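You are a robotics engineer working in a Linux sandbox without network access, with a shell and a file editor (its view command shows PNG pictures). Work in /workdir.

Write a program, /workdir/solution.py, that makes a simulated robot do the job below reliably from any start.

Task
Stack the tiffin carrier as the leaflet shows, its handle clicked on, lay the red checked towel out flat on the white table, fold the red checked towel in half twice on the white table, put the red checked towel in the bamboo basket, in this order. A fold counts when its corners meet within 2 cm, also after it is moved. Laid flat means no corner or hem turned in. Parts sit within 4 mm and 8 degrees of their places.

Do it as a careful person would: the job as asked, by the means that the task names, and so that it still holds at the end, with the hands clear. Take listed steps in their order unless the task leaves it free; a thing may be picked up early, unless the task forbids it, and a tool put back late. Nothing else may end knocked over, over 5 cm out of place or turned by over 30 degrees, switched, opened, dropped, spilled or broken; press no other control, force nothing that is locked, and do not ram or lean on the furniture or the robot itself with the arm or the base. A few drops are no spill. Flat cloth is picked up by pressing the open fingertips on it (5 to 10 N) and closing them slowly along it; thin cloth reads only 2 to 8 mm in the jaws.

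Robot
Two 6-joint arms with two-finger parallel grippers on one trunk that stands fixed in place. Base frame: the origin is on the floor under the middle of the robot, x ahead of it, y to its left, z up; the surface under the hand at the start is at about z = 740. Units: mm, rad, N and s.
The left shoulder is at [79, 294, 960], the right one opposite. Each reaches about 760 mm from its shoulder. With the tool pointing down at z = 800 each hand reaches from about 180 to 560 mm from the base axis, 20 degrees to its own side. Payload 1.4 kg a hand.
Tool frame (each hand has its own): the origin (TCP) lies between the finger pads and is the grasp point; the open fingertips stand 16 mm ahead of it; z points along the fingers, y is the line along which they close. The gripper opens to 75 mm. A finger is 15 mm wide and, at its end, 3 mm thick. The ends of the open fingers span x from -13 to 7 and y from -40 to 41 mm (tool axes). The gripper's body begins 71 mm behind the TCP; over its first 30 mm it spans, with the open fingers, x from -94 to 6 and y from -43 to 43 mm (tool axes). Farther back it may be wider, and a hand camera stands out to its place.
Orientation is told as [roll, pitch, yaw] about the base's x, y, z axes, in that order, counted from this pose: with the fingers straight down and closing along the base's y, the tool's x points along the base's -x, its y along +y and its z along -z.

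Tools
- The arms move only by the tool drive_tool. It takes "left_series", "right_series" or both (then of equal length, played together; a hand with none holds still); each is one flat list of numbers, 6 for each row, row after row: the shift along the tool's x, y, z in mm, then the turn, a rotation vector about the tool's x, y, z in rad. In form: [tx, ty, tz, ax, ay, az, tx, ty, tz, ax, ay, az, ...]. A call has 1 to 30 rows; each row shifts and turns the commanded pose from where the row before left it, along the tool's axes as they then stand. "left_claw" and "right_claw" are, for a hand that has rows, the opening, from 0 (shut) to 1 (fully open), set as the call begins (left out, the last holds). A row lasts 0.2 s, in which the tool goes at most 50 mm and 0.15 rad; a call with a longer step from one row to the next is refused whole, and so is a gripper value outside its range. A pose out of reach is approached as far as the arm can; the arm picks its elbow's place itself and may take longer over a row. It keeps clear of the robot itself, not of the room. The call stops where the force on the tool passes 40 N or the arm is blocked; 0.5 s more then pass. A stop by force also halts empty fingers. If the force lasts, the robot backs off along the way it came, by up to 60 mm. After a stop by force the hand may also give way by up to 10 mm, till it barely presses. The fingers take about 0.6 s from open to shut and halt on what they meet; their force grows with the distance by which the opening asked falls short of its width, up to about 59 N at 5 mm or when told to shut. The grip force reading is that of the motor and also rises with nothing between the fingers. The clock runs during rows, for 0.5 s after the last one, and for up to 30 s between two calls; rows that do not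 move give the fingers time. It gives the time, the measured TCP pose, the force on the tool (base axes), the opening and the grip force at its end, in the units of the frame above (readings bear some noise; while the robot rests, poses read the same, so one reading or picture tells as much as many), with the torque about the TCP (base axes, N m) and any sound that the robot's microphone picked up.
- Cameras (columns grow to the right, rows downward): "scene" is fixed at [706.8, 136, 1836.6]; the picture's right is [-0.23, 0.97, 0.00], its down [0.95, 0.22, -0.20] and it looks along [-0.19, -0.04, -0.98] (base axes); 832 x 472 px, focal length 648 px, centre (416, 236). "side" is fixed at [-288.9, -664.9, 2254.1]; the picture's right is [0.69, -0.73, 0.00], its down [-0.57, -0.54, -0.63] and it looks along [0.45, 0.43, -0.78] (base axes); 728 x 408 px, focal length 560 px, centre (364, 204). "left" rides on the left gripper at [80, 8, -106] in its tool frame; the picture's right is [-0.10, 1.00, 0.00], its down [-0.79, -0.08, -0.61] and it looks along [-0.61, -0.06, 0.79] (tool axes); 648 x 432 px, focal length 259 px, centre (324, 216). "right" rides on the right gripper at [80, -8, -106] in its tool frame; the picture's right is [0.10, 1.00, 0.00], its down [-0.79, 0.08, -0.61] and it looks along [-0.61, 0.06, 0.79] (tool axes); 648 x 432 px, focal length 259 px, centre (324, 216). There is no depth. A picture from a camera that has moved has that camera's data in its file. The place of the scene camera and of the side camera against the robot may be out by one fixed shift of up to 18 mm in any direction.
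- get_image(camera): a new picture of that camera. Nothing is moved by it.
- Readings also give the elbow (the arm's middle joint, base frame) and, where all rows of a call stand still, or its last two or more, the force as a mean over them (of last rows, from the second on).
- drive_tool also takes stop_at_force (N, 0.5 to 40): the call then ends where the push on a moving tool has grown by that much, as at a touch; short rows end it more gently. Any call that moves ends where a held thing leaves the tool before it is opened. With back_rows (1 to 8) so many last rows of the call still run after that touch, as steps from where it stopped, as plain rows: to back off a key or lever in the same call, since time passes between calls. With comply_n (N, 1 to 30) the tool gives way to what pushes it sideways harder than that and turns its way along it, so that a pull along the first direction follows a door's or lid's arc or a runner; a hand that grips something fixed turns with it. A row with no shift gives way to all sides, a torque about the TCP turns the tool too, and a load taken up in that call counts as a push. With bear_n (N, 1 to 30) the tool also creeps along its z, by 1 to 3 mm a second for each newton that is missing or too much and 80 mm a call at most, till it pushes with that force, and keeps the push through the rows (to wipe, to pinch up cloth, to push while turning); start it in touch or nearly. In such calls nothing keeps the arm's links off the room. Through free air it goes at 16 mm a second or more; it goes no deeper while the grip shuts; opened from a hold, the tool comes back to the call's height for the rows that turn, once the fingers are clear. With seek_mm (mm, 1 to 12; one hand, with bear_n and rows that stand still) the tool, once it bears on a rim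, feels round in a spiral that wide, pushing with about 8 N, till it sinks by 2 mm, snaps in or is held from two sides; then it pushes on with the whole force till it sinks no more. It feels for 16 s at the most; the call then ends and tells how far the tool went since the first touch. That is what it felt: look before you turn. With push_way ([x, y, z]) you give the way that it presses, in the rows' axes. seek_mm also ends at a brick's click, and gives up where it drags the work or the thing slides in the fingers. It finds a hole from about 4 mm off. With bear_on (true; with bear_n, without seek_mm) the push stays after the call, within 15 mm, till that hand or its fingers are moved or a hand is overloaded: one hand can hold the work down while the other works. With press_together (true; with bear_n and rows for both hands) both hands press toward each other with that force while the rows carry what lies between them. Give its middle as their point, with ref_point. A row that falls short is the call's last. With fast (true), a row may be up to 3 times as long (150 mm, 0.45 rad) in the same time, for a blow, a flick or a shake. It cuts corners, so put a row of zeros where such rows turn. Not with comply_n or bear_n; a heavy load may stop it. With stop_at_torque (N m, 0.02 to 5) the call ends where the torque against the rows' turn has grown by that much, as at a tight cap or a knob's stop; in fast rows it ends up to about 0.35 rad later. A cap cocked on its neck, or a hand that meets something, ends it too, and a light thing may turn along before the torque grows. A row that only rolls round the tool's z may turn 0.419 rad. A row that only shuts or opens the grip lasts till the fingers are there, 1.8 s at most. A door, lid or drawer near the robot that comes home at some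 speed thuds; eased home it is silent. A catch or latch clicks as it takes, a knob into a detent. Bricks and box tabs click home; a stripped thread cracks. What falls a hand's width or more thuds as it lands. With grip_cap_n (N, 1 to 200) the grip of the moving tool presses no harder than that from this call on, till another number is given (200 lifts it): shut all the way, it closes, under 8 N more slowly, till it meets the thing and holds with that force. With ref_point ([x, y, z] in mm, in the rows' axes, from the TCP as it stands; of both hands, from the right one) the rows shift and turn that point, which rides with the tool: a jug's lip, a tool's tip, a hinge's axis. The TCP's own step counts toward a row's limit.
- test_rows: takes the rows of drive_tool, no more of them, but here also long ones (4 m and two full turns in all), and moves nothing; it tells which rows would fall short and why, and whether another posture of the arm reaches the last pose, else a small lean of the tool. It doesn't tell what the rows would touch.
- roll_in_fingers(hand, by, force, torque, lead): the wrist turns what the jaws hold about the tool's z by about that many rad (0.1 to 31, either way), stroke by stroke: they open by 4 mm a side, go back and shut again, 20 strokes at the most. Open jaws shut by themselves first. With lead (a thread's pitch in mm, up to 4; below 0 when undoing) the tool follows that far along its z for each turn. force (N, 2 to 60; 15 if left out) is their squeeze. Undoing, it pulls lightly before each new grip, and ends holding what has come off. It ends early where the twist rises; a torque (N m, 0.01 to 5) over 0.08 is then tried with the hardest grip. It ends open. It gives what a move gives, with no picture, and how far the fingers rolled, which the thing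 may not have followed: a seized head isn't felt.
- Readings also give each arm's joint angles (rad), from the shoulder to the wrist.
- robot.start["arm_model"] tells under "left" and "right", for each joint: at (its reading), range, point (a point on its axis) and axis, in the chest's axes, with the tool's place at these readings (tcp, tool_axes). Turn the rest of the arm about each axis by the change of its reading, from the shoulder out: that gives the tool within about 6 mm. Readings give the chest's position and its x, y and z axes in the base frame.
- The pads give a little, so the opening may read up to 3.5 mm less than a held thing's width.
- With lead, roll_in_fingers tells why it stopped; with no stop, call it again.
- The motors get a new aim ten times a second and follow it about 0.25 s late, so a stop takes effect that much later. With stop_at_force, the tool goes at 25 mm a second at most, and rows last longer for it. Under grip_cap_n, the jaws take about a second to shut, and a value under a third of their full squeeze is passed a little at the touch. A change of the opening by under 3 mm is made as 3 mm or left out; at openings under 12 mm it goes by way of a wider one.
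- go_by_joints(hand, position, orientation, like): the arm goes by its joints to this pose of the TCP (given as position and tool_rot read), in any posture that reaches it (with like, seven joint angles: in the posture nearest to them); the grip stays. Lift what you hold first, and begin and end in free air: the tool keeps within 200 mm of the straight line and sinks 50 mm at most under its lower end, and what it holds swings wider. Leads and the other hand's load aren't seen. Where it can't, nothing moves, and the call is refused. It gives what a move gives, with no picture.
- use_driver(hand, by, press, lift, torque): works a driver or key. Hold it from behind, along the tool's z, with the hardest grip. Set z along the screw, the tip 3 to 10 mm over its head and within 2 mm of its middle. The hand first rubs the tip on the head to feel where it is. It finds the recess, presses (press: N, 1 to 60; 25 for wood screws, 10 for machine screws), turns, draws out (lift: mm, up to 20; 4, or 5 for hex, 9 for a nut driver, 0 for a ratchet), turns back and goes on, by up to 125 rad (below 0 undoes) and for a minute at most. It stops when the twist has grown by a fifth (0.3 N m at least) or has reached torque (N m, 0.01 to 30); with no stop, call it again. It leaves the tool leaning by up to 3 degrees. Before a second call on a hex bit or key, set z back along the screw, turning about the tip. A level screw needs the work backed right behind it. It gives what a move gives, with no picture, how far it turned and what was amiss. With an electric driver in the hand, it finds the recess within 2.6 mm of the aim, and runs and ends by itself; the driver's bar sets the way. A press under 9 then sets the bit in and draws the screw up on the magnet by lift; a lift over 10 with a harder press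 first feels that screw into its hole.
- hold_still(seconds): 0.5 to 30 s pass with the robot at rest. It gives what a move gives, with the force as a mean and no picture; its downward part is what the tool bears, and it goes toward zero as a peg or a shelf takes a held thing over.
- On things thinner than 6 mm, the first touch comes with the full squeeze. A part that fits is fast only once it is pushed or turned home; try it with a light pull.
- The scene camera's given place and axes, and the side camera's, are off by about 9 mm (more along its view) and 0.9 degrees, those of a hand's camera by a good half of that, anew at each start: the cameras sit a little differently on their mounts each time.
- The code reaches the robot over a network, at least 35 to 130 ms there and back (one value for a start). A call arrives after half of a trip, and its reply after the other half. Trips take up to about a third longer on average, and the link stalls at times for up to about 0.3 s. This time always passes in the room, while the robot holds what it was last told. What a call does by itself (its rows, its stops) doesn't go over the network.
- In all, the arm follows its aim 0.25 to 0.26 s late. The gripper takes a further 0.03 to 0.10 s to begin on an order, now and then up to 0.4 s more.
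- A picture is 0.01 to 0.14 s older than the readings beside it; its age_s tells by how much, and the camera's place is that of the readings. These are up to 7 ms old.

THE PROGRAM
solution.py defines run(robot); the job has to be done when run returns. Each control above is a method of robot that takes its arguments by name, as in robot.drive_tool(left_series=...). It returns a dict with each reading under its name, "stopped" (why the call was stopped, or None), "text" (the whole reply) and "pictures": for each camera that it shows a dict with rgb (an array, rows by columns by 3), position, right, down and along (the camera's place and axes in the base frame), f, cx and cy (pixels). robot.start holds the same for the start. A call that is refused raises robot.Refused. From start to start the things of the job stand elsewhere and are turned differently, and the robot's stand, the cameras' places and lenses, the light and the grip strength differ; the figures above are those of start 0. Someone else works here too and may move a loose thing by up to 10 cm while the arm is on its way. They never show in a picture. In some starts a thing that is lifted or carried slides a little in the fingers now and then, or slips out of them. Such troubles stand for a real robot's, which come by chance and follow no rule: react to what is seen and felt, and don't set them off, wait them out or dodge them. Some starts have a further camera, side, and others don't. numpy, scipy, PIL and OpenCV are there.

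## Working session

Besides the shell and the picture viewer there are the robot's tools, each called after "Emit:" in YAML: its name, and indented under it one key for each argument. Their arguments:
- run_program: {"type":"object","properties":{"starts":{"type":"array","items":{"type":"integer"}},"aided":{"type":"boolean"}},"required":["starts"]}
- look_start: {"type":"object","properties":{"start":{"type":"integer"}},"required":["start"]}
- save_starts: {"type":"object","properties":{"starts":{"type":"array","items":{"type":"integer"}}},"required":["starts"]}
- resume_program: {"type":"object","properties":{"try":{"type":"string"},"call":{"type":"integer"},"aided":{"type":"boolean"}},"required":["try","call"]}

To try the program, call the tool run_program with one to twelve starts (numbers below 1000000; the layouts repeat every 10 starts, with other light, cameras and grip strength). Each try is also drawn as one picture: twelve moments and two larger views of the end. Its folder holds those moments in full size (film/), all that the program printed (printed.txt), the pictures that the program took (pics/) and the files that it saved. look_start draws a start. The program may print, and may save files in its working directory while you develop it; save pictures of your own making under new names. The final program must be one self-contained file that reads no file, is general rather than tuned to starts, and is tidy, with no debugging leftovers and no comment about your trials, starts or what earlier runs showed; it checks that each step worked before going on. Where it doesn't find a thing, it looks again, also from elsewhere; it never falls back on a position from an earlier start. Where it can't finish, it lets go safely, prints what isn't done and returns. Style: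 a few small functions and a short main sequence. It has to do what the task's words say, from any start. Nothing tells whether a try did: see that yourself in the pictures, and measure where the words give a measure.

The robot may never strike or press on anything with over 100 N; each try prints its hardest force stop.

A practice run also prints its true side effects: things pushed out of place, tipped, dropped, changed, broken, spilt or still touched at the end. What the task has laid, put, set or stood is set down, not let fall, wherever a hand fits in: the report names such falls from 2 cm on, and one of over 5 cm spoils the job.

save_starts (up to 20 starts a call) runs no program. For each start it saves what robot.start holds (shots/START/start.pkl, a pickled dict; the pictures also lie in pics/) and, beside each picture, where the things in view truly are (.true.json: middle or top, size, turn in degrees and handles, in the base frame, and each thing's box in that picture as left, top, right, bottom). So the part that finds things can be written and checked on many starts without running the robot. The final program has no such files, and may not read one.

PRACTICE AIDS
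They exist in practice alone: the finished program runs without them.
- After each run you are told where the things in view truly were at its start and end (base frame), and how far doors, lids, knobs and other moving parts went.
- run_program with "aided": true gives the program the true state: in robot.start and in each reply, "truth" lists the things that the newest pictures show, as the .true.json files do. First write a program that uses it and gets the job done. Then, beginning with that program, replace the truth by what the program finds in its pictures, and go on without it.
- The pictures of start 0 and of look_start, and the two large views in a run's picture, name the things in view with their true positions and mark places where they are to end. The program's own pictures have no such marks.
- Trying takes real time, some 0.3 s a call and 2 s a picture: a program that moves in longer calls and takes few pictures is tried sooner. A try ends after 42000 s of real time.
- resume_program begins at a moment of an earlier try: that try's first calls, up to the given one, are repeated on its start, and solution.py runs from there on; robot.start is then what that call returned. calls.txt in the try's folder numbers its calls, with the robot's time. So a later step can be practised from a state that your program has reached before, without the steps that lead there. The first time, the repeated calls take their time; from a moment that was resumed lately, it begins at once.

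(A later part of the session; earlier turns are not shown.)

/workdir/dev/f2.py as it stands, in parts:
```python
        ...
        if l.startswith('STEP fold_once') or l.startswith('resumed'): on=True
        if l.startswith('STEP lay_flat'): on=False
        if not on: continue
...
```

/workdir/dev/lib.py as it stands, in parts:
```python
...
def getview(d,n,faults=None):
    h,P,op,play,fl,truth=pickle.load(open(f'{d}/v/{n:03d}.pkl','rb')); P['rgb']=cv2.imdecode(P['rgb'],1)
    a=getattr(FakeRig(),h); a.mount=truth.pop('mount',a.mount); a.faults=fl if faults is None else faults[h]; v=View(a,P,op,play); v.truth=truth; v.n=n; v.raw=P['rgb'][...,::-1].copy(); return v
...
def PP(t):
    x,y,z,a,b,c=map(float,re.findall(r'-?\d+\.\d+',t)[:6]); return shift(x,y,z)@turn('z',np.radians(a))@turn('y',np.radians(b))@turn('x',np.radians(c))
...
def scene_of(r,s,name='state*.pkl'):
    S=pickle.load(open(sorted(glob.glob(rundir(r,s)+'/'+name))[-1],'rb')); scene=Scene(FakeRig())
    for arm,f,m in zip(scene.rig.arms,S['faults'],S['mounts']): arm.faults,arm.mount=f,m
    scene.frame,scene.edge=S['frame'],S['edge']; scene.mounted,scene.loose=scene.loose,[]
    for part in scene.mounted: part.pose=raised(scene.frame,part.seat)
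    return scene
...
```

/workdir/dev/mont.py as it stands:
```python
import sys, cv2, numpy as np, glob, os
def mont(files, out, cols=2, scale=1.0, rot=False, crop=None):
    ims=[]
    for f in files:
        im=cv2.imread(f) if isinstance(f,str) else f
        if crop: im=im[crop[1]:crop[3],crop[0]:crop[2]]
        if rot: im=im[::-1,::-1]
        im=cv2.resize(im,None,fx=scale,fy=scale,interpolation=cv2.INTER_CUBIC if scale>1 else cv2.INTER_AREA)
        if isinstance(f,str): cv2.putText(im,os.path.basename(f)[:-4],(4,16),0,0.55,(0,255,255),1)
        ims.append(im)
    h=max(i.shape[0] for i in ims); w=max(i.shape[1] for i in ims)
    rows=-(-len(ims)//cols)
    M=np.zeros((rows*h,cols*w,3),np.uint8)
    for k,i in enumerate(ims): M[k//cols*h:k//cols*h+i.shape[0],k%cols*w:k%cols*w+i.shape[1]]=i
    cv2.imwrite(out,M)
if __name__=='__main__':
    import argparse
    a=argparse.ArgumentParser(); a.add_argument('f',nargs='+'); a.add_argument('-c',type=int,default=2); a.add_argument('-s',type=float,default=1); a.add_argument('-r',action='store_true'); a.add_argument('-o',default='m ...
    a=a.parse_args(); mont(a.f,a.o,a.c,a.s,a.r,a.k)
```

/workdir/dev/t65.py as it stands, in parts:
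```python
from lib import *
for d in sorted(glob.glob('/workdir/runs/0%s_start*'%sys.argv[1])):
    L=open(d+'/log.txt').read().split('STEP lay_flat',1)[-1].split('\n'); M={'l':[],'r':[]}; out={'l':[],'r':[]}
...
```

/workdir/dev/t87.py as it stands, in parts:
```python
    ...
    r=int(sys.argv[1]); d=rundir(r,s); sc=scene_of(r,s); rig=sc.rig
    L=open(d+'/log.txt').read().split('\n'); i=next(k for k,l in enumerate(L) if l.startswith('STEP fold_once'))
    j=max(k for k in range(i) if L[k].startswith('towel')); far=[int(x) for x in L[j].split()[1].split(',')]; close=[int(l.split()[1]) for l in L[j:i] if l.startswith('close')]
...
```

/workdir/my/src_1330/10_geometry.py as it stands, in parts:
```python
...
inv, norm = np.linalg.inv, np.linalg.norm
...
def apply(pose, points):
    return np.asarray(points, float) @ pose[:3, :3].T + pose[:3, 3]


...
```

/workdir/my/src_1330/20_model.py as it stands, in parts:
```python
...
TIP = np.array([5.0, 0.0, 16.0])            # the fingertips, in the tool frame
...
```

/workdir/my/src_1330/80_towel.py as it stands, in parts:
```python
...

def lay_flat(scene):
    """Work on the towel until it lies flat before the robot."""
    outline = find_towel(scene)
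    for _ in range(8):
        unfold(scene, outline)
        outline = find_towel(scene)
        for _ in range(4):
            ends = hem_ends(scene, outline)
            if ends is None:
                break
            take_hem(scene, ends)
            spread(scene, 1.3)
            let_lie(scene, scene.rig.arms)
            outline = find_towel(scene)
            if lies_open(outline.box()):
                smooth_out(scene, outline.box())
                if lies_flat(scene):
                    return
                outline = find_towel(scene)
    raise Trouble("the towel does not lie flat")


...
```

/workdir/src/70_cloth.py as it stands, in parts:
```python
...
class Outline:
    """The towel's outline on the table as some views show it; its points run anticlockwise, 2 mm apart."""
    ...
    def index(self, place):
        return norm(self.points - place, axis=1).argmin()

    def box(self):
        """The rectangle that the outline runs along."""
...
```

```bash
cd /workdir/dev; cat > t92.py <<'E'
from lib import *
R=[]; K=[]
for d in sorted((x for r in sys.argv[1:] for x in glob.glob('/workdir/runs/%03d_start*'%int(r))),key=lambda d:d[-1]):
    if not glob.glob(d+'/state*'): continue
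    step=''; lk=[]; r=int(d.split('/')[-1][:3]); s=d.split('start')[1]; sc=scene_of(r,s)
    for l in open(d+'/log.txt'):
        if l.startswith('   look'): lk.append(int(l.split()[1]))
        if 'TRUE red' in l: top=l.split(',')[-1][:3]
        if l.startswith('towel'): N=[int(x) for x in l.split()[1].split(',')]; top0=top
        if l.startswith('STEP'): step=l.split()[1]; W=[]
        if step=='fold_again':
            if l.startswith('walk'): W.append(l.split()[1][:3])
            if l.startswith('gather'):
                v=getview(d,lk[-2] if not W else lk[-4]); t=apply(v.tool,TIP); o=Outline([getview(d,n) for n in N],sc.edge,4); b=o.box()
                ah,asd=b.axes@(o.points-t[:2]).T; c=np.median(ah[(abs(asd)<40)&(ah>-40)])
                R.append((c,'%s c%.0f box%.0f near%.0f top%s %s>%s'%(s,c,(b.middle-t[:2])@b.axes[0]+b.sizes[0]/2,-np.median(ah[(abs(asd)<40)&(ah<-40)]),top0[1:],''.join(W),l.split()[-2][:3])))
        if l.startswith('crease') and r==82:
            v=getview(d,lk[-1]); o=Outline([v],sc.edge,10); b=Outline([getview(d,n) for n in N],sc.edge,10).box(); cr=o,b
        if l.startswith('took') and r==82 and cr:
            o,b=cr; cr=None; t=apply(getview(d,lk[-2]).tool,TIP); ah,asd=b.axes@(o.points[~o.cut_off]-t[:2]).T; K.append('%s inside%.1f %s'%(s,np.median(ah[(abs(ah)<35)&(abs(asd)<50)]),l.split()[1]))
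R=[x[1] for x in sorted(R)]
for k in range(0,len(R),3): print(*R[k:k+3],sep=' | ')
print(K)
E
python3 t92.py 71 73 82
```

```text
103 c11 box13 near148 top53 >2.8 | 123 c11 box15 near153 top56 1.9>3.0 | 100 c13 box14 near152 top58 >3.4
104 c13 box15 near146 top52 >4.2 | 124 c13 box15 near148 top51 >4.3 | 111 c13 box17 near149 top56 >1.9
120 c13 box17 near150 top57 1.9>3.7 | 108 c14 box15 near154 top54 >2.9 | 120 c14 box16 near150 top55 >3.6
101 c14 box15 near153 top59 >4.6 | 121 c14 box15 near149 top54 >4.7 | 99 c14 box18 near149 top51 >3.8
116 c14 box16 near149 top55 >4.0 | 109 c14 box16 near152 top56 2.4>3.0 | 102 c15 box17 near151 top53 >5.4
98 c15 box16 near151 top53 >4.9 | 135 c15 box16 near147 top56 >3.6 | 106 c15 box16 near147 top53 >3.2
98 c15 box16 near150 top51 >3.4 | 99 c15 box17 near150 top55 2.3>2.3 | 101 c15 box16 near151 top57 >3.7
112 c15 box16 near153 top55 >3.8 | 101 c15 box16 near151 top56 >3.6 | 101 c15 box18 near150 top53 >3.5
99 c15 box16 near155 top57 >2.3 | 98 c16 box17 near153 top52 2.3>3.4 | 125 c16 box17 near152 top50 1.9>2.9
144 c16 box17 near148 top53 >3.0 | 111 c16 box15 near146 top56 >5.2 | 121 c16 box17 near144 top69 >4.7
124 c16 box16 near154 top54 >5.1 | 104 c16 box17 near148 top50 >5.0 | 104 c16 box17 near144 top55 >3.4
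106 c16 box17 near151 top56 2.5>2.9 | 146 c16 box18 near149 top53 >3.8 | 106 c16 box17 near147 top56 >4.0
156 c16 box18 near149 top52 >2.6 | 116 c17 box17 near150 top54 2.5>4.5 | 105 c17 box17 near154 top52 >2.5
102 c17 box18 near150 top52 >3.8 | 114 c17 box17 near150 top55 >3.6 | 117 c17 box18 near154 top54 >2.9
130 c17 box16 near148 top58 >2.9 | 146 c17 box19 near145 top52 >4.3 | 102 c17 box18 near152 top54 >2.6
104 c17 box19 near147 top51 >3.1 | 102 c17 box17 near154 top55 >3.8 | 125 c17 box18 near151 top52 1.9>3.2
100 c17 box18 near150 top53 >3.0 | 154 c17 box18 near148 top50 >3.0 | 114 c18 box17 near145 top51 >3.3
115 c18 box19 near144 top56 >3.4 | 102 c18 box18 near149 top55 1.9>3.2 | 106 c18 box19 near150 top55 2.2>3.6
107 c18 box18 near151 top58 >4.2 | 126 c18 box19 near148 top52 >2.9 | 126 c19 box20 near147 top53 >4.1
['130 inside10.7 3.60', '154 inside11.2 3.50', '144 inside12.3 3.00', '135 inside10.6 3.20', '156 inside11.7 3.10', '146 inside0.4 2.50', '146 inside0.2 0.00', '146 inside1.4 0.00', '146 inside1.4 0.00', '146 inside10.6 0.00']
```

```bash
cd /workdir/dev; cat > t61.py <<'E'
from lib import *
for r in sys.argv[1:]:
  for d in sorted(glob.glob('/workdir/runs/0%s_start*'%r),key=lambda d:d[-1]):
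    T=open(d+'/log.txt').read()
    if 'STEP lay_flat' not in T: continue
    L=('STEP lay_flat'+T.split('STEP lay_flat',1)[-1]).split('\n'); G={}; out=[]; order=''; t=int(re.findall(r' t(\d+) ',T.split('STEP lay_flat')[0])[-1]); op={}; st=False
    for l in L:
        if l.startswith('   . '): t=int(l.split()[3][1:])
        if l.startswith('STEP'):
            step=l.split()[1]
            if step=='lay_flat': t0=t
            if step=='fold_once': out.append('=%ds'%(t-t0))
        if l.startswith('TROUBLE'): out.append('!'+step[:6]+'\n     ')
        if step!='lay_flat': continue
        if l.startswith('gather'): P=PP(l[l.index('<'):]); G[l.split()[1]]=P; order+=l.split()[1][0]; op[l.split()[1]]=l.split()[-2][:3]
        if l.startswith('towel'): order+='T'
        if l.startswith('span'):
            kind='H' if re.search('Tr+l+$',order) else 'A' if order[-1]=='l' else 'D'
            out.append('%s%d>%d'%(kind,norm((G['left']-G['right'])[:2,3]),float(l.split()[1])) if kind=='H' else '%s%s%d'%('r'*(order.count('rT')-1) if kind=='A' else '',kind,float(l.split()[1]))); order=''
        if l.startswith('STATE'): st=True
        if l.startswith('box'): w=l.split(); out.append(('SM[%d,%d]'%tuple(eval(w[2])) if st else '')+'s%d'%float(w[3])); st=False
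    print(d[-7:].replace('start',':'),*out)
E
python3 t61.py 82 | grep -v '^ *$'
```

```text
tart130 rA317 D250 A313 A350 D290 H280>291 s8 SM[333,333]s17 =598s !fold_o
      A326 rrrA353 D267 H278>291 s8 SM[333,334]s7 =578s !put_in
tart120 A287 D262 H211>267 s77 rA375 D264 H278>297 s6 SM[335,333]s6 =596s !fold_a
      rA262 D302 H257>254 s35 SM[336,334]s17 =413s !fold_a
      !lay_fl
      rrA252
tart121 A359 D288 H279>287 s9 SM[333,334]s4 =365s !fold_a
      rrrA348 D255 A349 D276 H281>294 s7 SM[332,335]s8 =594s !fold_a
      rA274 D291 H286>281 s17 SM[332,333]s3 =401s
tart123 A388 D268 A409 D272 H273>289 s17 SM[331,339]s17 =484s !fold_o
      A271 D237 rA310 D255 H262>269 s14 SM[335,336]s7 =510s !fold_o
      A336 D269 H279>296 s9 SM[333,337]s7 =363s !fold_a
tart133 rA283 D260 !lay_fl
      rA410 D265 rA356 D284 H280>296 s10 SM[337,335]s9 =508s !fold_o
      rA284 D240 H256>256 s22 SM[333,343]s8 =389s !fold_o
      rA313 D297 A289
tart154 A414 D275 rrA379 D275 rA338 D331 H269>290 s10 SM[337,334]s4 =726s
tart144 A396 D276 A269 D236 !lay_fl
      rA355 D266 H280>297 s8 SM[333,332]s15 =349s !put_in
      rA284 D295 A318 D354 rrrA330 D323
tart125 !lay_fl
      rrA363 D247 H272>298 s16 SM[345,340]s9 =382s !fold_a
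      A380 D275 H268>301 s14 SM[340,339]s17 H296>292 s10 SM[326,338]s20 H308>290 s14 SM[342,338]s7 =824s !fold_a
      rrA331
tart135 A352 D260 H265>287 s18 SM[336,334]s7 =394s
tart156 A335 D245 A381 D220 H211>210 s29 H257>251 s28 !lay_fl
      rA305 H275>292 s7 SM[336,334]s4 =378s !put_in
      rA348 D246 A290
tart146 A304 D236 H282>298 s6 SM[334,334]s3 =343s !put_in
      A340 D265 !lay_fl
      rA335 D253 H274>290 s8 SM[335,335]s9 =343s !fold_a
      A327 D325 !lay_fl
      !lay_fl
      rrA348 D281
```

```bash
cd /workdir/dev; grep -v -e '^   look' -e '^   cal' ../runs/082_start131/log.txt | awk '/^   \. /{n=$2; if(n<70||n>80)next} n>55&&n<330{print n, substr($0,1,170)}' | grep -v -e towel -e basket -e 'held <' | head -70; sed -n '/^class Part/,/^class Lid/p' ../src/50_parts.py
```

```text
56       TRUE rice tier ([417,301,776],-91,2)
57       TRUE rice tier ([416,301,771],-91,2)
57 seat <-0.9 -0.9 1.3 | y-0.5 p0.3 r-0.8>
59       TRUE rice tier ([417,301,770],-91,0)
67 inspect <420.1 297.9 740.0 | y89.1 p0.0 r0.0> <1.0 0.0 -0.5 | y0.2 p-0.2 r-0.3>
67 take rendang tier left <-26.9 -44.6 53.1 | y-25.8 p-8.6 r0.0> <436.8 122.5 740.0 | y-40.5 p0.0 r0.0> <420.1 297.9 790.0 | y89.1 p0.0 r0.0>
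69 seen <437.9 122.7 740.2 | y-40.5 p0.0 r0.0>
71    . 71 l t102 n3 <389.4 108.4 800.8 | y-66.0 p-8.7 r-0.1> F [-3.4,0.7,0.1] op 23.10
72    . 72 l t103 n1 <388.0 107.7 799.6 | y-66.3 p-8.6 r-0.1> F [-0.3,-0.3,0.3] op 23.10
73    . 73 l t104 n3 <386.8 108.2 777.0 | y-66.4 p-8.6 r-0.1> F [-0.9,0.4,1.0] op 23.10
74    . 74 l t106 n3 <386.6 108.6 775.8 | y-66.5 p-8.5 r0.0> F [0.1,0.7,0.1] op 3.60
74       TRUE rendang tier ([433,125,766],142,0)
75    . 75 l t108 n5 <378.4 110.4 823.8 | y-66.3 p-6.9 r-1.9> F [-1.4,-0.1,-4.8] op 3.60
75       TRUE rendang tier ([425,127,812],142,2)
76    . 76 l t108 n1 <385.4 107.5 835.8 | y-66.3 p-8.7 r-0.7> F [3.6,-2.1,-3.5] op 3.60
76       TRUE rendang tier ([432,123,826],142,0)
76       TRUE rendang tier ([433,123,826],142,0)
78    . 78 l t110 n22 <276.5 176.1 841.1 | y-66.6 p-10.2 r1.0> F [2.8,-1.7,-0.9] op 0.00
78    !! 78 {'stopped': 'stopped in row 5 (left hand): the held thing left the tool; the commanded pose is now the measured one', 'heard': 'thud, thud', 'stopped in row 5 (l
78       TRUE rendang tier ([164,249,80],-138,95)
78 TROUBLE stopped in row 5 (left hand): the held thing left the tool; the commanded pose is now the measured one (stack_carrier put_on travel run drive play)
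79    . 79 l t112 n3 <276.2 175.8 841.1 | y-66.6 p-10.2 r0.9> F [0.4,-0.2,0.1] op 10.10
79       TRUE rendang tier ([277,477,26],111,0)
80    . 80 l t112 n1 <277.3 176.4 841.4 | y-66.6 p-10.2 r1.3> F [0.5,0.6,-0.5] op 10.10
81 STEP survey
107 handle stances 1.47 0.37 0.12
107 survey <420.1 297.9 740.0 | y89.1 p0.0 r0.0> None <564.9 296.9 740.0 | y89.9 p0.0 r0.0> <603.7 -74.8 740.0 | y77.5 p0.0 r0.0> <558.6 102.5 749.0 | y-87.1 p0.0 r90.0>
107 STEP stack_carrier
113 inspect <422.3 297.3 740.0 | y87.9 p0.0 r0.0> <1.3 1.9 -46.6 | y1.2 p-0.2 r-0.2>
113 take rendang tier left <-18.0 -48.8 53.1 | y-14.9 p-8.6 r0.0> <420.4 298.6 743.4 | y89.1 p-0.2 r-0.2> <422.3 297.3 790.0 | y87.9 p0.0 r0.0>
115 seen <421.0 297.8 744.0 | y88.9 p-0.2 r-0.2>
119       TRUE tiffin frame ([416,300,831],-90,0)
119       TRUE rice tier ([416,300,770],-89,0)
120       TRUE tiffin frame ([415,300,831],-89,0)
120       TRUE rice tier ([414,299,819],-89,1)
121       TRUE rice tier ([416,299,831],-89,0)
123       TRUE tiffin frame ([416,300,831],-89,0)
123       TRUE rice tier ([421,299,967],-90,5)
125       TRUE rice tier ([416,300,920],-91,1)
126       TRUE rice tier ([418,299,915],-92,1)
127       TRUE rice tier ([417,298,913],-92,0)
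129       TRUE rice tier ([418,298,913],-92,0)
130       TRUE rice tier ([418,298,914],-92,0)
131       TRUE rice tier ([418,299,914],-92,0)
132       TRUE tiffin frame ([416,301,832],-89,1)
132       TRUE rice tier ([418,302,904],-92,4)
132 depths [1.4,7.4]
134       TRUE tiffin frame ([416,300,831],-89,0)
134       TRUE rice tier ([418,301,915],-92,3)
136       TRUE rice tier ([418,295,915],-92,1)
137       TRUE rice tier ([417,297,914],-91,1)
139       TRUE rice tier ([418,297,908],-91,0)
139 depths [1.4,-0.0]
141       TRUE rice tier ([418,297,913],-91,0)
143       TRUE rice tier ([416,299,911],-91,1)
144       TRUE rice tier ([416,298,914],-91,1)
146       TRUE rice tier ([415,298,914],-91,1)
147       TRUE rice tier ([415,297,914],-91,1)
149       TRUE tiffin frame ([416,300,831],-90,0)
149       TRUE rice tier ([416,299,895],-91,1)
149 depths [13.0,13.2]
151       TRUE rice tier ([417,299,832],-91,1)
152       TRUE tiffin frame ([416,299,831],-91,0)
152       TRUE rice tier ([415,299,828],-91,1)
153       TRUE tiffin frame ([416,299,831],-90,0)
153       TRUE rice tier ([415,298,829],-90,1)
154       TRUE rice tier ([415,298,825],-90,1)
155       TRUE rice tier ([415,298,822],-90,1)
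156       TRUE rice tier ([416,298,810],-90,1)
156 seat <-0.1 -1.0 -5.8 | y0.3 p-0.2 r-0.4>
class Part:
    """A loose part of the carrier. Its pose is None while it is not known.

    `seat` is its height over the frame's foot when it is mounted, `guides` are the points that go onto the rods,
    `yaws` are the turns under which it looks the same, and `body` are points on its outside.
    """

    yaws = (0, np.pi)

    def __init__(self, name, seat):
        self.name, self.seat, self.pose = name, seat, None

    def fit(self, views, guess, pivot, spreads, first=None):
        """The pose that its outline shows, about `spreads` from the guess in the pivot's axes; None if it is not there."""
        def moved(step):
            return pivot @ step_pose(step * spreads) @ inv(pivot) @ guess

        def misfits(step):
            errors = [softened(self.misfit(view, pixels, moved(step))[:, None], slack / 4) for view, pixels in traces]
            return np.concatenate([step] + [7 * error / np.sqrt(len(error)) for error in errors])

        step, pose = np.zeros(6), guess if first is None else first
        for slack in (6.0, 3.0):
            traces = [(view, self.trace(view, pose, slack)) for view in views]
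            traces = [(view, pixels) for view, pixels in traces if len(pixels) >= 30]
            if not traces:
                return None
            step = least_squares(misfits, step, ftol=1e-4, max_nfev=30).x
            pose = moved(step)
        errors = np.concatenate([self.misfit(view, pixels, pose) for view, pixels in traces])
        return pose if np.percentile(abs(errors), 60) < max(2.5, 500 / norm(views[0].eye - pose[:3, 3])) else None

    def confirm(self, views, pose, height_doubt=0.0):
        """Its exact pose, if it stands near the given one."""
        return self.fit(views, pose, shift(pose[:3, 3]), np.array([10, 10, height_doubt, 0, 0, 0.2]))

    def stances(self):
        return [self.pose @ turn("z", yaw) for yaw in self.yaws]

    def rests(self, place, yaw):
        """The poses in which it can rest on the table at a place."""
        return [standing(place, yaw)]


class Tier(Part):
    """A bowl with two forked lugs along its x. It is held by its wall."""

    weight = 3.5
    slide = np.array([8, 0.7, 8, 0.02, 0.3, 0.06])      # how it may shift and turn between the fingers
    guides = np.array([[ROD_OFFSET, 0, LUG_HEIGHT - 2], [-ROD_OFFSET, 0, LUG_HEIGHT - 2]])
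    body = np.vstack([circle(16) * 52, circle(6) * 25, circle(16) * 56 + 52 * UP, guides * [1.12, 1, 1]])

    def trace(self, view, pose, slack):
        return trace_rim(view, pose @ shift(0, 0, RIM_HEIGHT), slack)

    def misfit(self, view, pixels, pose):
        return rim_misfit(view, pixels, apply(pose, RIM_HEIGHT * UP), pose[:3, 2])

    @staticmethod
    def turned_to_lugs(views, pose, span, trust=0.0):
        if pose is None:
            return None
        yaws = np.arange(-span, span, 0.004)
        poses = np.array([pose @ turn("z", yaw) for yaw in yaws])
        scores = gaussian_filter1d(sum(outline_score(view, poses, LUGS) for view in views), 2)
        return poses[(scores * (1 + trust * np.exp(-(yaws / 0.06) ** 2))).argmax()]

    def find(self, views):
        rims = [(view, view.tiers or find_tiers(view)) for view in views]
        seen = [(view, rim_centre(view, tiers[self.name], TABLE + RIM_HEIGHT)) for view, tiers in rims if self.name in tiers]
        if not seen:
            return None
        views, centres = zip(*largest_group(seen, 4))
        return self.turned_to_lugs(views, standing(np.median(centres, 0)), np.pi / 2)

    def in_hand(self, view, guess):
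        rim, radii = inv(view.tool) @ guess @ shift(0, 0, RIM_HEIGHT), np.array([RIM_RADIUS + RIM_BEAD])
        starts = [view.tool @ turn("y", pitch) for pitch in (0, -0.3, 0.3)]
        tool, _ = max((best_pose(lambda tools: rim_edge(view, tools @ rim, radii, 36).mean((-1, -2)), start, (6, 0, 8, 0, 0.16, 0.08), 3)
                       for start in starts), key=lambda found: found[1])
        pose = self.fit([view], guess, view.tool, self.slide, tool @ inv(view.tool) @ guess)
        return self.turned_to_lugs([view], pose, 0.35, trust=0.5)

    def grips(self):
        return [Grip(turn("z", side * slant) @ shift(11 * lean - 9, 51.8 * side, RIM_HEIGHT - 13) @ turn("y", -lean) @ DOWN @ shift(-TIP),
                     3, 0.2 * abs(lean - 0.15) + 0.1 * slant)
                for side in (1, -1) for slant in (0.17, 0.26, 0.45, 0.7, 0.95, 1.15) for lean in (0, 0.08, 0.15, 0.22, 0.3, 0.45, 0.6)]


def largest_group(found, spread):
    """Of (item, place) pairs, those that most others agree with."""
    places = np.array([place for _, place in found])
    near = norm(places[:, None] - places, axis=-1) < spread
    return list(itertools.compress(found, near[near.sum(1).argmax()]))


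class ColouredPart(Part):
    """A part that is found by a convex patch of colour, which the points `patch` span."""

    def misfit(self, view, pixels, pose):
        hull = view.pixels(apply(pose, self.patch))
        hull = hull[cv2.convexHull(hull.astype(np.float32), returnPoints=False).ravel()]
        normals = unit(np.roll(hull, -1, 0) - hull) @ [[0, -1], [1, 0]]
        return (pixels @ normals.T - (hull * normals).sum(1)).max(1) + 0.45

    def trace(self, view, pose, slack):
        pixels = np.vstack(view.blobs(self.colour) + [np.zeros((0, 2))])
        return pixels[abs(self.misfit(view, pixels, pose)) < slack ** 2 * 90 / norm(view.eye - pose[:3, 3])]

    def in_hand(self, view, guess):
        return guess if len(self.trace(view, guess, 6.0)) >= 30 else None

    def candidates(self, view):
        """Poses on the table at which a patch of this colour has the right shape."""
        for pixels in view.blobs(self.colour):
            places = view.on_level(pixels, TABLE + 12)[:, :2]
            centre, size, angle = cv2.minAreaRect(places.astype(np.float32))
            if 65 < max(size) < 125 and 230 < centre[0] < 760 and abs(centre[1] - 100) < 400:
                for guess in self.rests(centre, np.radians(angle + 90 * (size[0] > size[1])))[:2]:
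                    pose = self.confirm([view], guess)
                    if pose is not None and np.percentile(abs(self.misfit(view, pixels, pose)), 80) < 2.5:
                        yield pose
                        break

    def find(self, views):
        seen = [((view, pose), pose[:2, 3]) for view in views for pose in self.candidates(view)]
        if not seen:
            return None
        views, poses = zip(*[item for item, _ in largest_group(seen, 20)])
        return self.confirm(views, poses[-1])


class Lid(ColouredPart):
```

```bash
cd /workdir; du -sh runs; wc -l src/*; cat dev/build.sh; cat dev/ed.py; cat src/70_cloth*
```

```text
7.6G	runs
    92 src/10_geometry.py
   115 src/20_model.py
   248 src/30_view.py
   191 src/40_arm.py
   306 src/50_parts.py
   396 src/60_tiffin.py
   332 src/70_cloth.py
   427 src/80_towel.py
    72 src/90_main.py
  2179 total
#!/bin/bash
# build.sh [extra dev files placed before debug.py]
cd /workdir; cat src/*.py "$@" dev/debug.py > solution.py; python3 -m py_compile solution.py; rm -rf __pycache__
import glob
def _p(p): return '/workdir/'+p if '/' in p else glob.glob('/workdir/src/'+p+'*')[0]
def sub(p,*pairs):
    p=_p(p); s=open(p).read()
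    for a,b in zip(pairs[::2],pairs[1::2]):
        assert s.count(a)==1,(p,a,s.count(a)); s=s.replace(a,b)
    open(p,'w').write(s)
def cut(p,a,b,new):
    p=_p(p); s=open(p).read(); i=s.index(a); j=s.index(b,i+1) if b else len(s); open(p,'w').write(s[:i]+new+s[j:])
# ---------------------------------------------------------------- seeing the towel

CELL = 1.5      # the size of a cell in maps of the table
STRIPE = 20.9   # the width of the stripes that make the towel's checks

# A place on the towel's outline, the inward normals of the one or two hems there, and how surely it is a flat corner.
Spot = collections.namedtuple("Spot", "place normals quality")

# A rectangle with its axes (ahead, to the left), how far the outline strays from it, and the outline's
# corners: near left, near right, far left, far right.
Box = collections.namedtuple("Box", "middle axes sizes stray corners")


def heading(angle):
    return np.array([np.cos(angle), np.sin(angle)])


def left_of(vector):
    return vector @ np.array([[0, 1], [-1, 0]])


def redness(view):
    """How red each pixel is; wood and bamboo do not count."""
    red, green, blue = np.moveaxis(np.log(cv2.GaussianBlur(view.rgb, (0, 0), 0.9) + 0.05), -1, 0)
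    return red - green - 1.5 * np.maximum(green - blue - 0.1, 0)


def table_map(views, layer, points):
    """A layer of several pictures laid out over the table, each cell from the nearest camera that sees it."""
    weights = np.array([view.sees(points) / norm(points - view.eye, axis=-1) for view in views])
    values = np.array([view.sample(layer(view), points) for view in views])
    seen = weights.max(0) > 0
    return np.take_along_axis(values, weights.argmax(0)[None], 0)[0] * seen, seen


class Outline:
    """The towel's outline on the table as some views show it; its points run anticlockwise, 2 mm apart."""

    def __init__(self, views, edge, height=2.0):
        self.origin = np.array([180.0, np.clip(views[0].eye[1], -100, 300) - 500])
        cells = grid(np.arange(0, 620, CELL), np.arange(0, 1000, CELL), TABLE + height) + np.r_[self.origin, 0]
        red, seen = table_map(views, redness, cells)
        self.red = cv2.morphologyEx(np.maximum(red, 0), cv2.MORPH_TOPHAT, disk(35))
        tinged = (apply(inv(edge), cells)[..., 0] < 3) | (height > 2)     # the floor and the shadow of a fold are as red as the thin hem
        _, labels = cv2.connectedComponents((self.red > np.where(tinged, 0.11, 0.05)).astype(np.uint8))
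        mask = np.isin(labels, labels[cv2.erode(self.red, disk(5)) > 0.14]).astype(np.uint8)
        contours = cv2.findContours(cv2.morphologyEx(mask, cv2.MORPH_CLOSE, disk(31)), cv2.RETR_EXTERNAL, cv2.CHAIN_APPROX_NONE)[0]
        if max(map(cv2.contourArea, contours), default=0) < 1000:
            raise Trouble("the towel is not in sight")
        points = gaussian_filter1d(max(contours, key=cv2.contourArea)[:, 0, ::-1] * CELL + self.origin, 1, axis=0, mode="wrap")
        lengths = np.cumsum(norm(points - np.roll(points, 1, 0), axis=1))
        self.points = points[np.searchsorted(lengths, np.arange(0, lengths[-1], 2))]
        self.cut_off = self.at(cv2.erode(seen.astype(np.float32), disk(25)), self.points) < 0.5

    def at(self, layer, places):
        return map_coordinates(layer, np.moveaxis((places - self.origin) / CELL, -1, 0), order=1)

    def stretch(self, first, last):
        return self.points[np.arange(first, last) % len(self.points)]

    def corner(self, index):
        """The corner that the outline makes at a point. A true one is square, has a red hem on both legs, and checks in line with them."""
        legs = self.stretch(index - 22, index - 2), self.stretch(index + 3, index + 23)
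        normals = np.array([left_of(unit(leg[10:].mean(0) - leg[:10].mean(0))) for leg in legs])
        inward = bearing(normals.sum(0))
        square = np.array([heading(inward - np.pi / 4), heading(inward + np.pi / 4)])
        if abs(normals[0] @ normals[1]) > 0.4:
            return Spot(self.points[index], square, 0.0)
        place = np.linalg.solve(normals, [leg.mean(0) @ normal + 1 for leg, normal in zip(legs, normals)])
        hem = min(np.percentile(np.max([self.at(self.red, leg + d * normal) for d in (0, 1.5, 3)], 0), 15) for leg, normal in zip(legs, normals))
        checks = np.sqrt(self.at(self.red, place + grid(np.arange(4, 46, 2), np.arange(4, 46, 2), 0)[..., :2] @ inv(normals).T) + 0.1)
        stray = checks - checks.mean(0) - checks.mean(1)[:, None] + checks.mean()
        return Spot(place, square, min(hem / 0.05, 1) * max(1 - 2 * stray.var() / checks.var(), 0.05))

    def corners(self):
        """All sharp places of the outline, the best first."""
        before, after = (unit(np.roll(self.points, by, 0) - self.points) for by in (18, -18))
        sharpness = np.where((left_of(after) * before).sum(1) > 0, (before * after).sum(1), -1)
        peaks = (sharpness == maximum_filter1d(sharpness, 31, mode="wrap")) & (sharpness > -0.6) & ~self.cut_off
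        return sorted(map(self.corner, np.flatnonzero(peaks)), key=lambda spot: -spot.quality)

    def index(self, place):
        return norm(self.points - place, axis=1).argmin()

    def box(self):
        """The rectangle that the outline runs along."""
        ways = bearing((np.roll(self.points, -8, 0) - np.roll(self.points, 8, 0)).T)
        yaw = np.angle(np.exp(4j * ways).sum()) / 4
        axes = np.array([heading(yaw), left_of(heading(yaw))])
        local, sides = self.points @ axes.T, np.round((ways - yaw) / (np.pi / 2)) % 4
        low, high = np.array([[np.median(local[sides == side, axis]) for axis, side in enumerate(pair)] for pair in ((3, 0), (1, 2))])
        middle, sizes = (low + high) / 2, high - low
        corners = [self.corner((local @ way).argmax()) for way in ((-1, 1), (-1, -1), (1, 1), (1, -1))]
        return Box(middle @ axes, axes, sizes, abs((abs(local - middle) - sizes / 2).max(1)).max(), corners)

    def checks(self, box):
        """How regular the checks in a box are at their worst, and how far each set of stripes is turned against the box."""
        def covariance(a, b):
            return (cv2.blur(a * b, (21, 21)) - cv2.blur(a, (21, 21)) * cv2.blur(b, (21, 21)))[10:-10, 10:-10]

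        local = grid(*(np.arange(-half, half, 2) for half in box.sizes / 2 - [15, 8]), 0)[..., :2]
        red = np.sqrt(self.at(self.red, box.middle + local @ box.axes) + 0.1)
        pattern, skews = 0, []
        for axis in (0, 1):
            options = list(itertools.product(np.arange(-0.15, 0.151, 0.01), STRIPE * np.arange(0.95, 1.051, 0.0125)))
            waves = np.exp(1j * np.pi * local @ np.transpose([heading(axis * np.pi / 2 + skew) / width for skew, width in options]))
            strengths = np.tensordot(red - red.mean(), waves.conj())
            best = abs(strengths).argmax()
            pattern += np.tanh(4 * np.cos(np.angle(waves[..., best] * strengths[best])))
            skews.append(options[best][0])
        regularity = covariance(red, pattern) / np.sqrt(covariance(red, red) * covariance(pattern, pattern) + 1e-9)
        return regularity.min(), np.array(skews)


def look_at(scene, arm, place, distance=340):
    """A view from above that has a place in the middle of what the fingers leave free."""
    sight = shift(-arm.mount[:3, 3] - distance * np.array([-0.27, 0, 0.96]))
    poses = [arm.leaning(np.r_[place, TABLE], lean) @ sight for lean in np.arange(-0.25, 0.9, 0.05)]
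    travel(arm, next(filter(arm.comfortable, poses), poses[-1]), scene.around(arm), claw=0)
    return arm.look()


def see_towel(scene, arm, place, looks=6, distance=340, height=2.0):
    """Look down at a place, and then wherever the towel goes on beyond what has been seen."""
    views = []
    for _ in range(looks):
        views.append(look_at(scene, arm, place, distance))
        outline = Outline(views, scene.edge, height)
        unseen = outline.points[outline.cut_off]
        if not len(unseen):
            break
        place = unseen[norm(unseen - unseen.mean(0), axis=1).argmin()]
    note('towel' if distance > 300 else 'close', ','.join(str(view.n) for view in views), *[(spot.place, spot.quality) for spot in outline.corners()])
    return outline


# ---------------------------------------------------------------- handling cloth

PINCH = 46.0        # how far apart the fingertips are put on the cloth
NEAREST = 184.0     # how far ahead the towel must hang to stay clear of the robot's stand


def fingertips(arm):
    return apply(arm.pose, TIP)[:2]


def touching(place, height, yaw, lean, roll=0.0):
    """The pose with the fingertips at a height over the table, closing across the direction `yaw`."""
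    return standing(place, yaw, TABLE + height) @ turn("x", roll) @ turn("y", -lean) @ DOWN @ shift(-TIP)


def pinching(scene, arm, spot, ridge=None, width=PINCH):
    """The best pose with both open fingertips on the cloth at a spot, or None. The camera looks along the ridge that they will raise."""
    away = bearing(spot.place - arm.base[:2])
    others = [other.spine(other.pose) for other in scene.holding if other is not arm]
    obstacles = scene.around(arm) if others else scene.obstacles()
    wanted = wrapped(bearing(left_of(spot.normals.sum(0))) + arm.side, np.pi) - arm.side if ridge is None else bearing(ridge)
    options = itertools.product(np.arange(-2.4, 2.41, 0.1), np.arange(0, 0.81, 0.08))
    for off, lean in sorted(options, key=lambda option: abs(option[0]) + option[1] / 3):
        across = left_of(heading(wanted + off))
        place = spot.place + ((width - 6) / 4 + width / 2 * np.maximum(abs(spot.normals @ across), 0.3)) @ spot.normals
        pose = touching(place, 3, wanted + off, lean)
        if (abs(wanted + off - away) < 2 and scene.depth(place) > width / 2 * abs(across[0]) + 4
                and arm.comfortable(pose) and arm.clearance(pose, obstacles) > 12
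                and all(cdist(arm.spine(pose), other).min() > 152 for other in others)):
            return pose
    return None


def look_closer(scene, arm, spot):
    """The spot as the hand's own camera sees it from nearby."""
    outline = see_towel(scene, arm, spot.place + 15 * spot.normals.sum(0), looks=1, distance=240)
    for corner in outline.corners():
        if len(spot.normals) == 2 and corner.quality > 0.3 and norm(corner.place - spot.place) < 40:
            return corner
    place = outline.points[outline.index(spot.place - 20 * spot.normals.sum(0) * (len(spot.normals) - 1))]
    if norm(place - spot.place) > 45:
        raise Trouble("the towel is not where it was")
    return Spot(place, spot.normals, 0.0)


def straddle(scene, arm, pose, width):
    """Come down to a pose with the fingers open, to take hold of the cloth between them."""
    travel(arm, arm.eased(raised(pose, 47)), scene.around(arm), claw=width)
    arm.move(raised(pose, 11), pace=20, within=4)
    arm.move(pose, pace=5, within=2)
    scene.holding.append(arm)


def gather(scene, arm, pose, width, force=7.5, thickness=0.0):
    """Press the open fingertips on the cloth just under a pose and close them along it.

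    If they catch less than `thickness`, they stroke the cloth flat again and close from farther apart.
    """
    straddle(scene, arm, pose, width)
    step = arm.winding(arm.angles, force / 4)
    arm.rig.play({arm: [step] * 4})
    scene.touches[arm].append(apply(arm.pose, TIP)[2] - TABLE)
    arm.look()  # DEBUG
    arm.grip(0, 3 if thickness else 1)
    if arm.opening < thickness:
        note('walk', arm.opening, arm.look().n)
        arm.grip(width + 10, 1)
        arm.look()  # DEBUG
        arm.grip(0, 1)
    arm.rig.play({arm: [-step] * 4})
    note('gather', arm.name, pose, width, arm.opening, arm.look().n)


def level(scene, arm):
    """How much higher than it sees it a hand has felt the table to be."""
    return np.clip(np.percentile(scene.touches[arm][-4:], 40) - 0.5, -4, 6) if len(scene.touches[arm]) > 1 else 0.0


def pinch(scene, arm, spot, ridge=None):
    """Take hold of the towel at a spot of its outline."""
    for width in PINCH + np.array([0, 5, 11, 18]):
        spot = look_closer(scene, arm, spot)
        pose = pinching(scene, arm, spot, ridge, width)
        if pose is None:
            raise Trouble(f"the towel is out of the {arm.name} hand's reach")
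        gather(scene, arm, raised(pose, level(scene, arm)), width)
        if arm.opening > 0.6:
            return
        let_lie(scene, [arm])
    raise Trouble("the fingers do not catch the towel")


def carrying(arm, place, height, yaw=0.0):
    """A pose with the fingertips at a height over a place."""
    return arm.easy(np.r_[place, TABLE + height], np.clip(yaw - bearing(place - arm.base[:2]), -1.8, 1.8)) @ shift(-TIP)


def dangling(scene, arm, lean, place, height, yaw):
    """A station at which a held ridge stays level: the hand leans as it did when it gripped, and only rolls about the ridge."""
    for roll in sorted(np.arange(-0.9, 0.91, 0.06), key=abs):
        pose = touching(place, height, yaw, lean, roll)
        if arm.comfortable(pose) and arm.clearance(pose, scene.obstacles()) > 12:
            return {arm: pose}
    raise Trouble(f"a place is out of the {arm.name} hand's reach")


def lifted(scene, height):
    return {arm: carrying(arm, fingertips(arm), height, arm.angles[[0, 5]].sum()) for arm in scene.holding}


def span(scene):
    return norm(np.subtract(*map(fingertips, scene.rig.arms)))


def abreast(scene, apart, yaw, depth, height, slant=0.0):
    """Both hands side by side at a depth on the table; the left one stays back by the part `slant` of that depth."""
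    back = slant * max(depth, 0)
    across = np.sqrt(apart ** 2 - back ** 2)
    aside = min(across / 2, 140)
    places = scene.spot(depth - back, aside), scene.spot(depth, aside - across)
    yaw = min(yaw, np.interp(apart, (230, 268, 280), (0.45, 0.9, 1.4)))     # turned farther, the wrists would meet
    return {arm: carrying(arm, place, height, -arm.side * yaw) for arm, place in zip(scene.rig.arms, places)}


def carry(scene, stations, pace=25.0, still=0):
    """Lead the hands that hold the towel, in step, through stations that each give a pose for every hand."""
    paths = {arm: [arm.pose] for arm in stations[0]}
    for station in stations:
        count = max(len(arm.line(paths[arm][-1], pose, pace)) for arm, pose in station.items())
        for arm, pose in station.items():
            paths[arm] += [arm.eased(step, 0.62) for step in arm.line(paths[arm][-1], pose, pace, count)]
    for arm, path in paths.items():
        if not is_free(arm, path[1:], scene.obstacles(), 2):
            raise Trouble(f"the {arm.name} hand finds no free way")
    scene.rig.drive({arm: path[1:] for arm, path in paths.items()}, still=still)
    if any(arm.opening < 0.4 for arm in scene.holding):
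        raise Trouble("the towel has slipped out")


def overhang(scene, station, wanted, height):
    """The depth before the table's edge, as near to the wanted one as the robot's stand allows for hands at a height.

    `station` gives the hands' poses for a depth on the table and a height.
    """
    for depth in np.arange(max(wanted, NEAREST - scene.edge[0, 3]), 40, 4):
        if scene.rig.reaches(station(depth - 3, height)):
            return depth
    raise Trouble("there is no room before the table")


def lay_over_edge(scene, station, hang, depth, height):
    """Lower the hanging towel before the table's near edge and draw it onto the table; the edge combs it straight."""
    wanted, wider, low = (-90, 15, 0.4 * hang) if len(scene.holding) == 1 else (-60, 0, 0.5 * hang)
    before = overhang(scene, station, wanted, low)
    carry(scene, [station(before - wider, hang)], still=4)
    way = (before - wider, 0.75 * hang), (before, low), (0.2 * depth, 0.3 * hang), (depth - 55, height + 14), (depth, height)
    carry(scene, [station(*place) for place in way], pace=12 + hang / 40)


def let_lie(scene, arms):
    """Open the hands and lift them well clear of the cloth."""
    scene.rig.drive({arm: [] for arm in arms}, 20, 1)
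    scene.holding = [arm for arm in scene.holding if arm not in arms]
    paths = {arm: [arm.pose] for arm in arms}
    for arm, path in paths.items():
        for _ in range(2):
            path += arm.line(path[-1], arm.eased(raised(path[-1], 55 * (path[-1][2, 3] < TABLE + 150))), count=3)
    scene.rig.drive({arm: path[1:] for arm, path in paths.items()})


def drag(scene, starts, ends):
    """Press the shut fingers of both hands on the cloth and slide it along the table."""
    def station(places, height):
        return {arm: carrying(arm, place, height, -1.3 * arm.side) for arm, place in zip(scene.rig.arms, places)}

    for arm in scene.rig.arms:
        travel(arm, station(starts, 50)[arm], scene.around(arm), claw=0)
        arm.move(station(starts, 8)[arm], pace=15, within=3)
    carry(scene, [station(starts, -7), station(ends, -7)], pace=10)
    carry(scene, [station(ends, 60)], pace=15)


def iron(scene, arm, corner, thickness=0.0):
    """Flatten a corner's tip if it stands up: the shut fingers pass outward just over the cloth, and press on the tip."""
    def at(inside, height):
        return carrying(arm, corner.place + inside * corner.normals.sum(0), height + thickness + level(scene, arm), -1.3 * arm.side)

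    travel(arm, at(36, 45), scene.around(arm), claw=0)
    for inside, height in ((26, 9), (15, 7), (4, 6)):
        arm.move(at(inside, height), pace=12, within=2)
        arm.look()  # DEBUG
    arm.move(at(4, -8), pace=7)
    arm.look()  # DEBUG
    arm.move(at(0, 60), pace=20)
```

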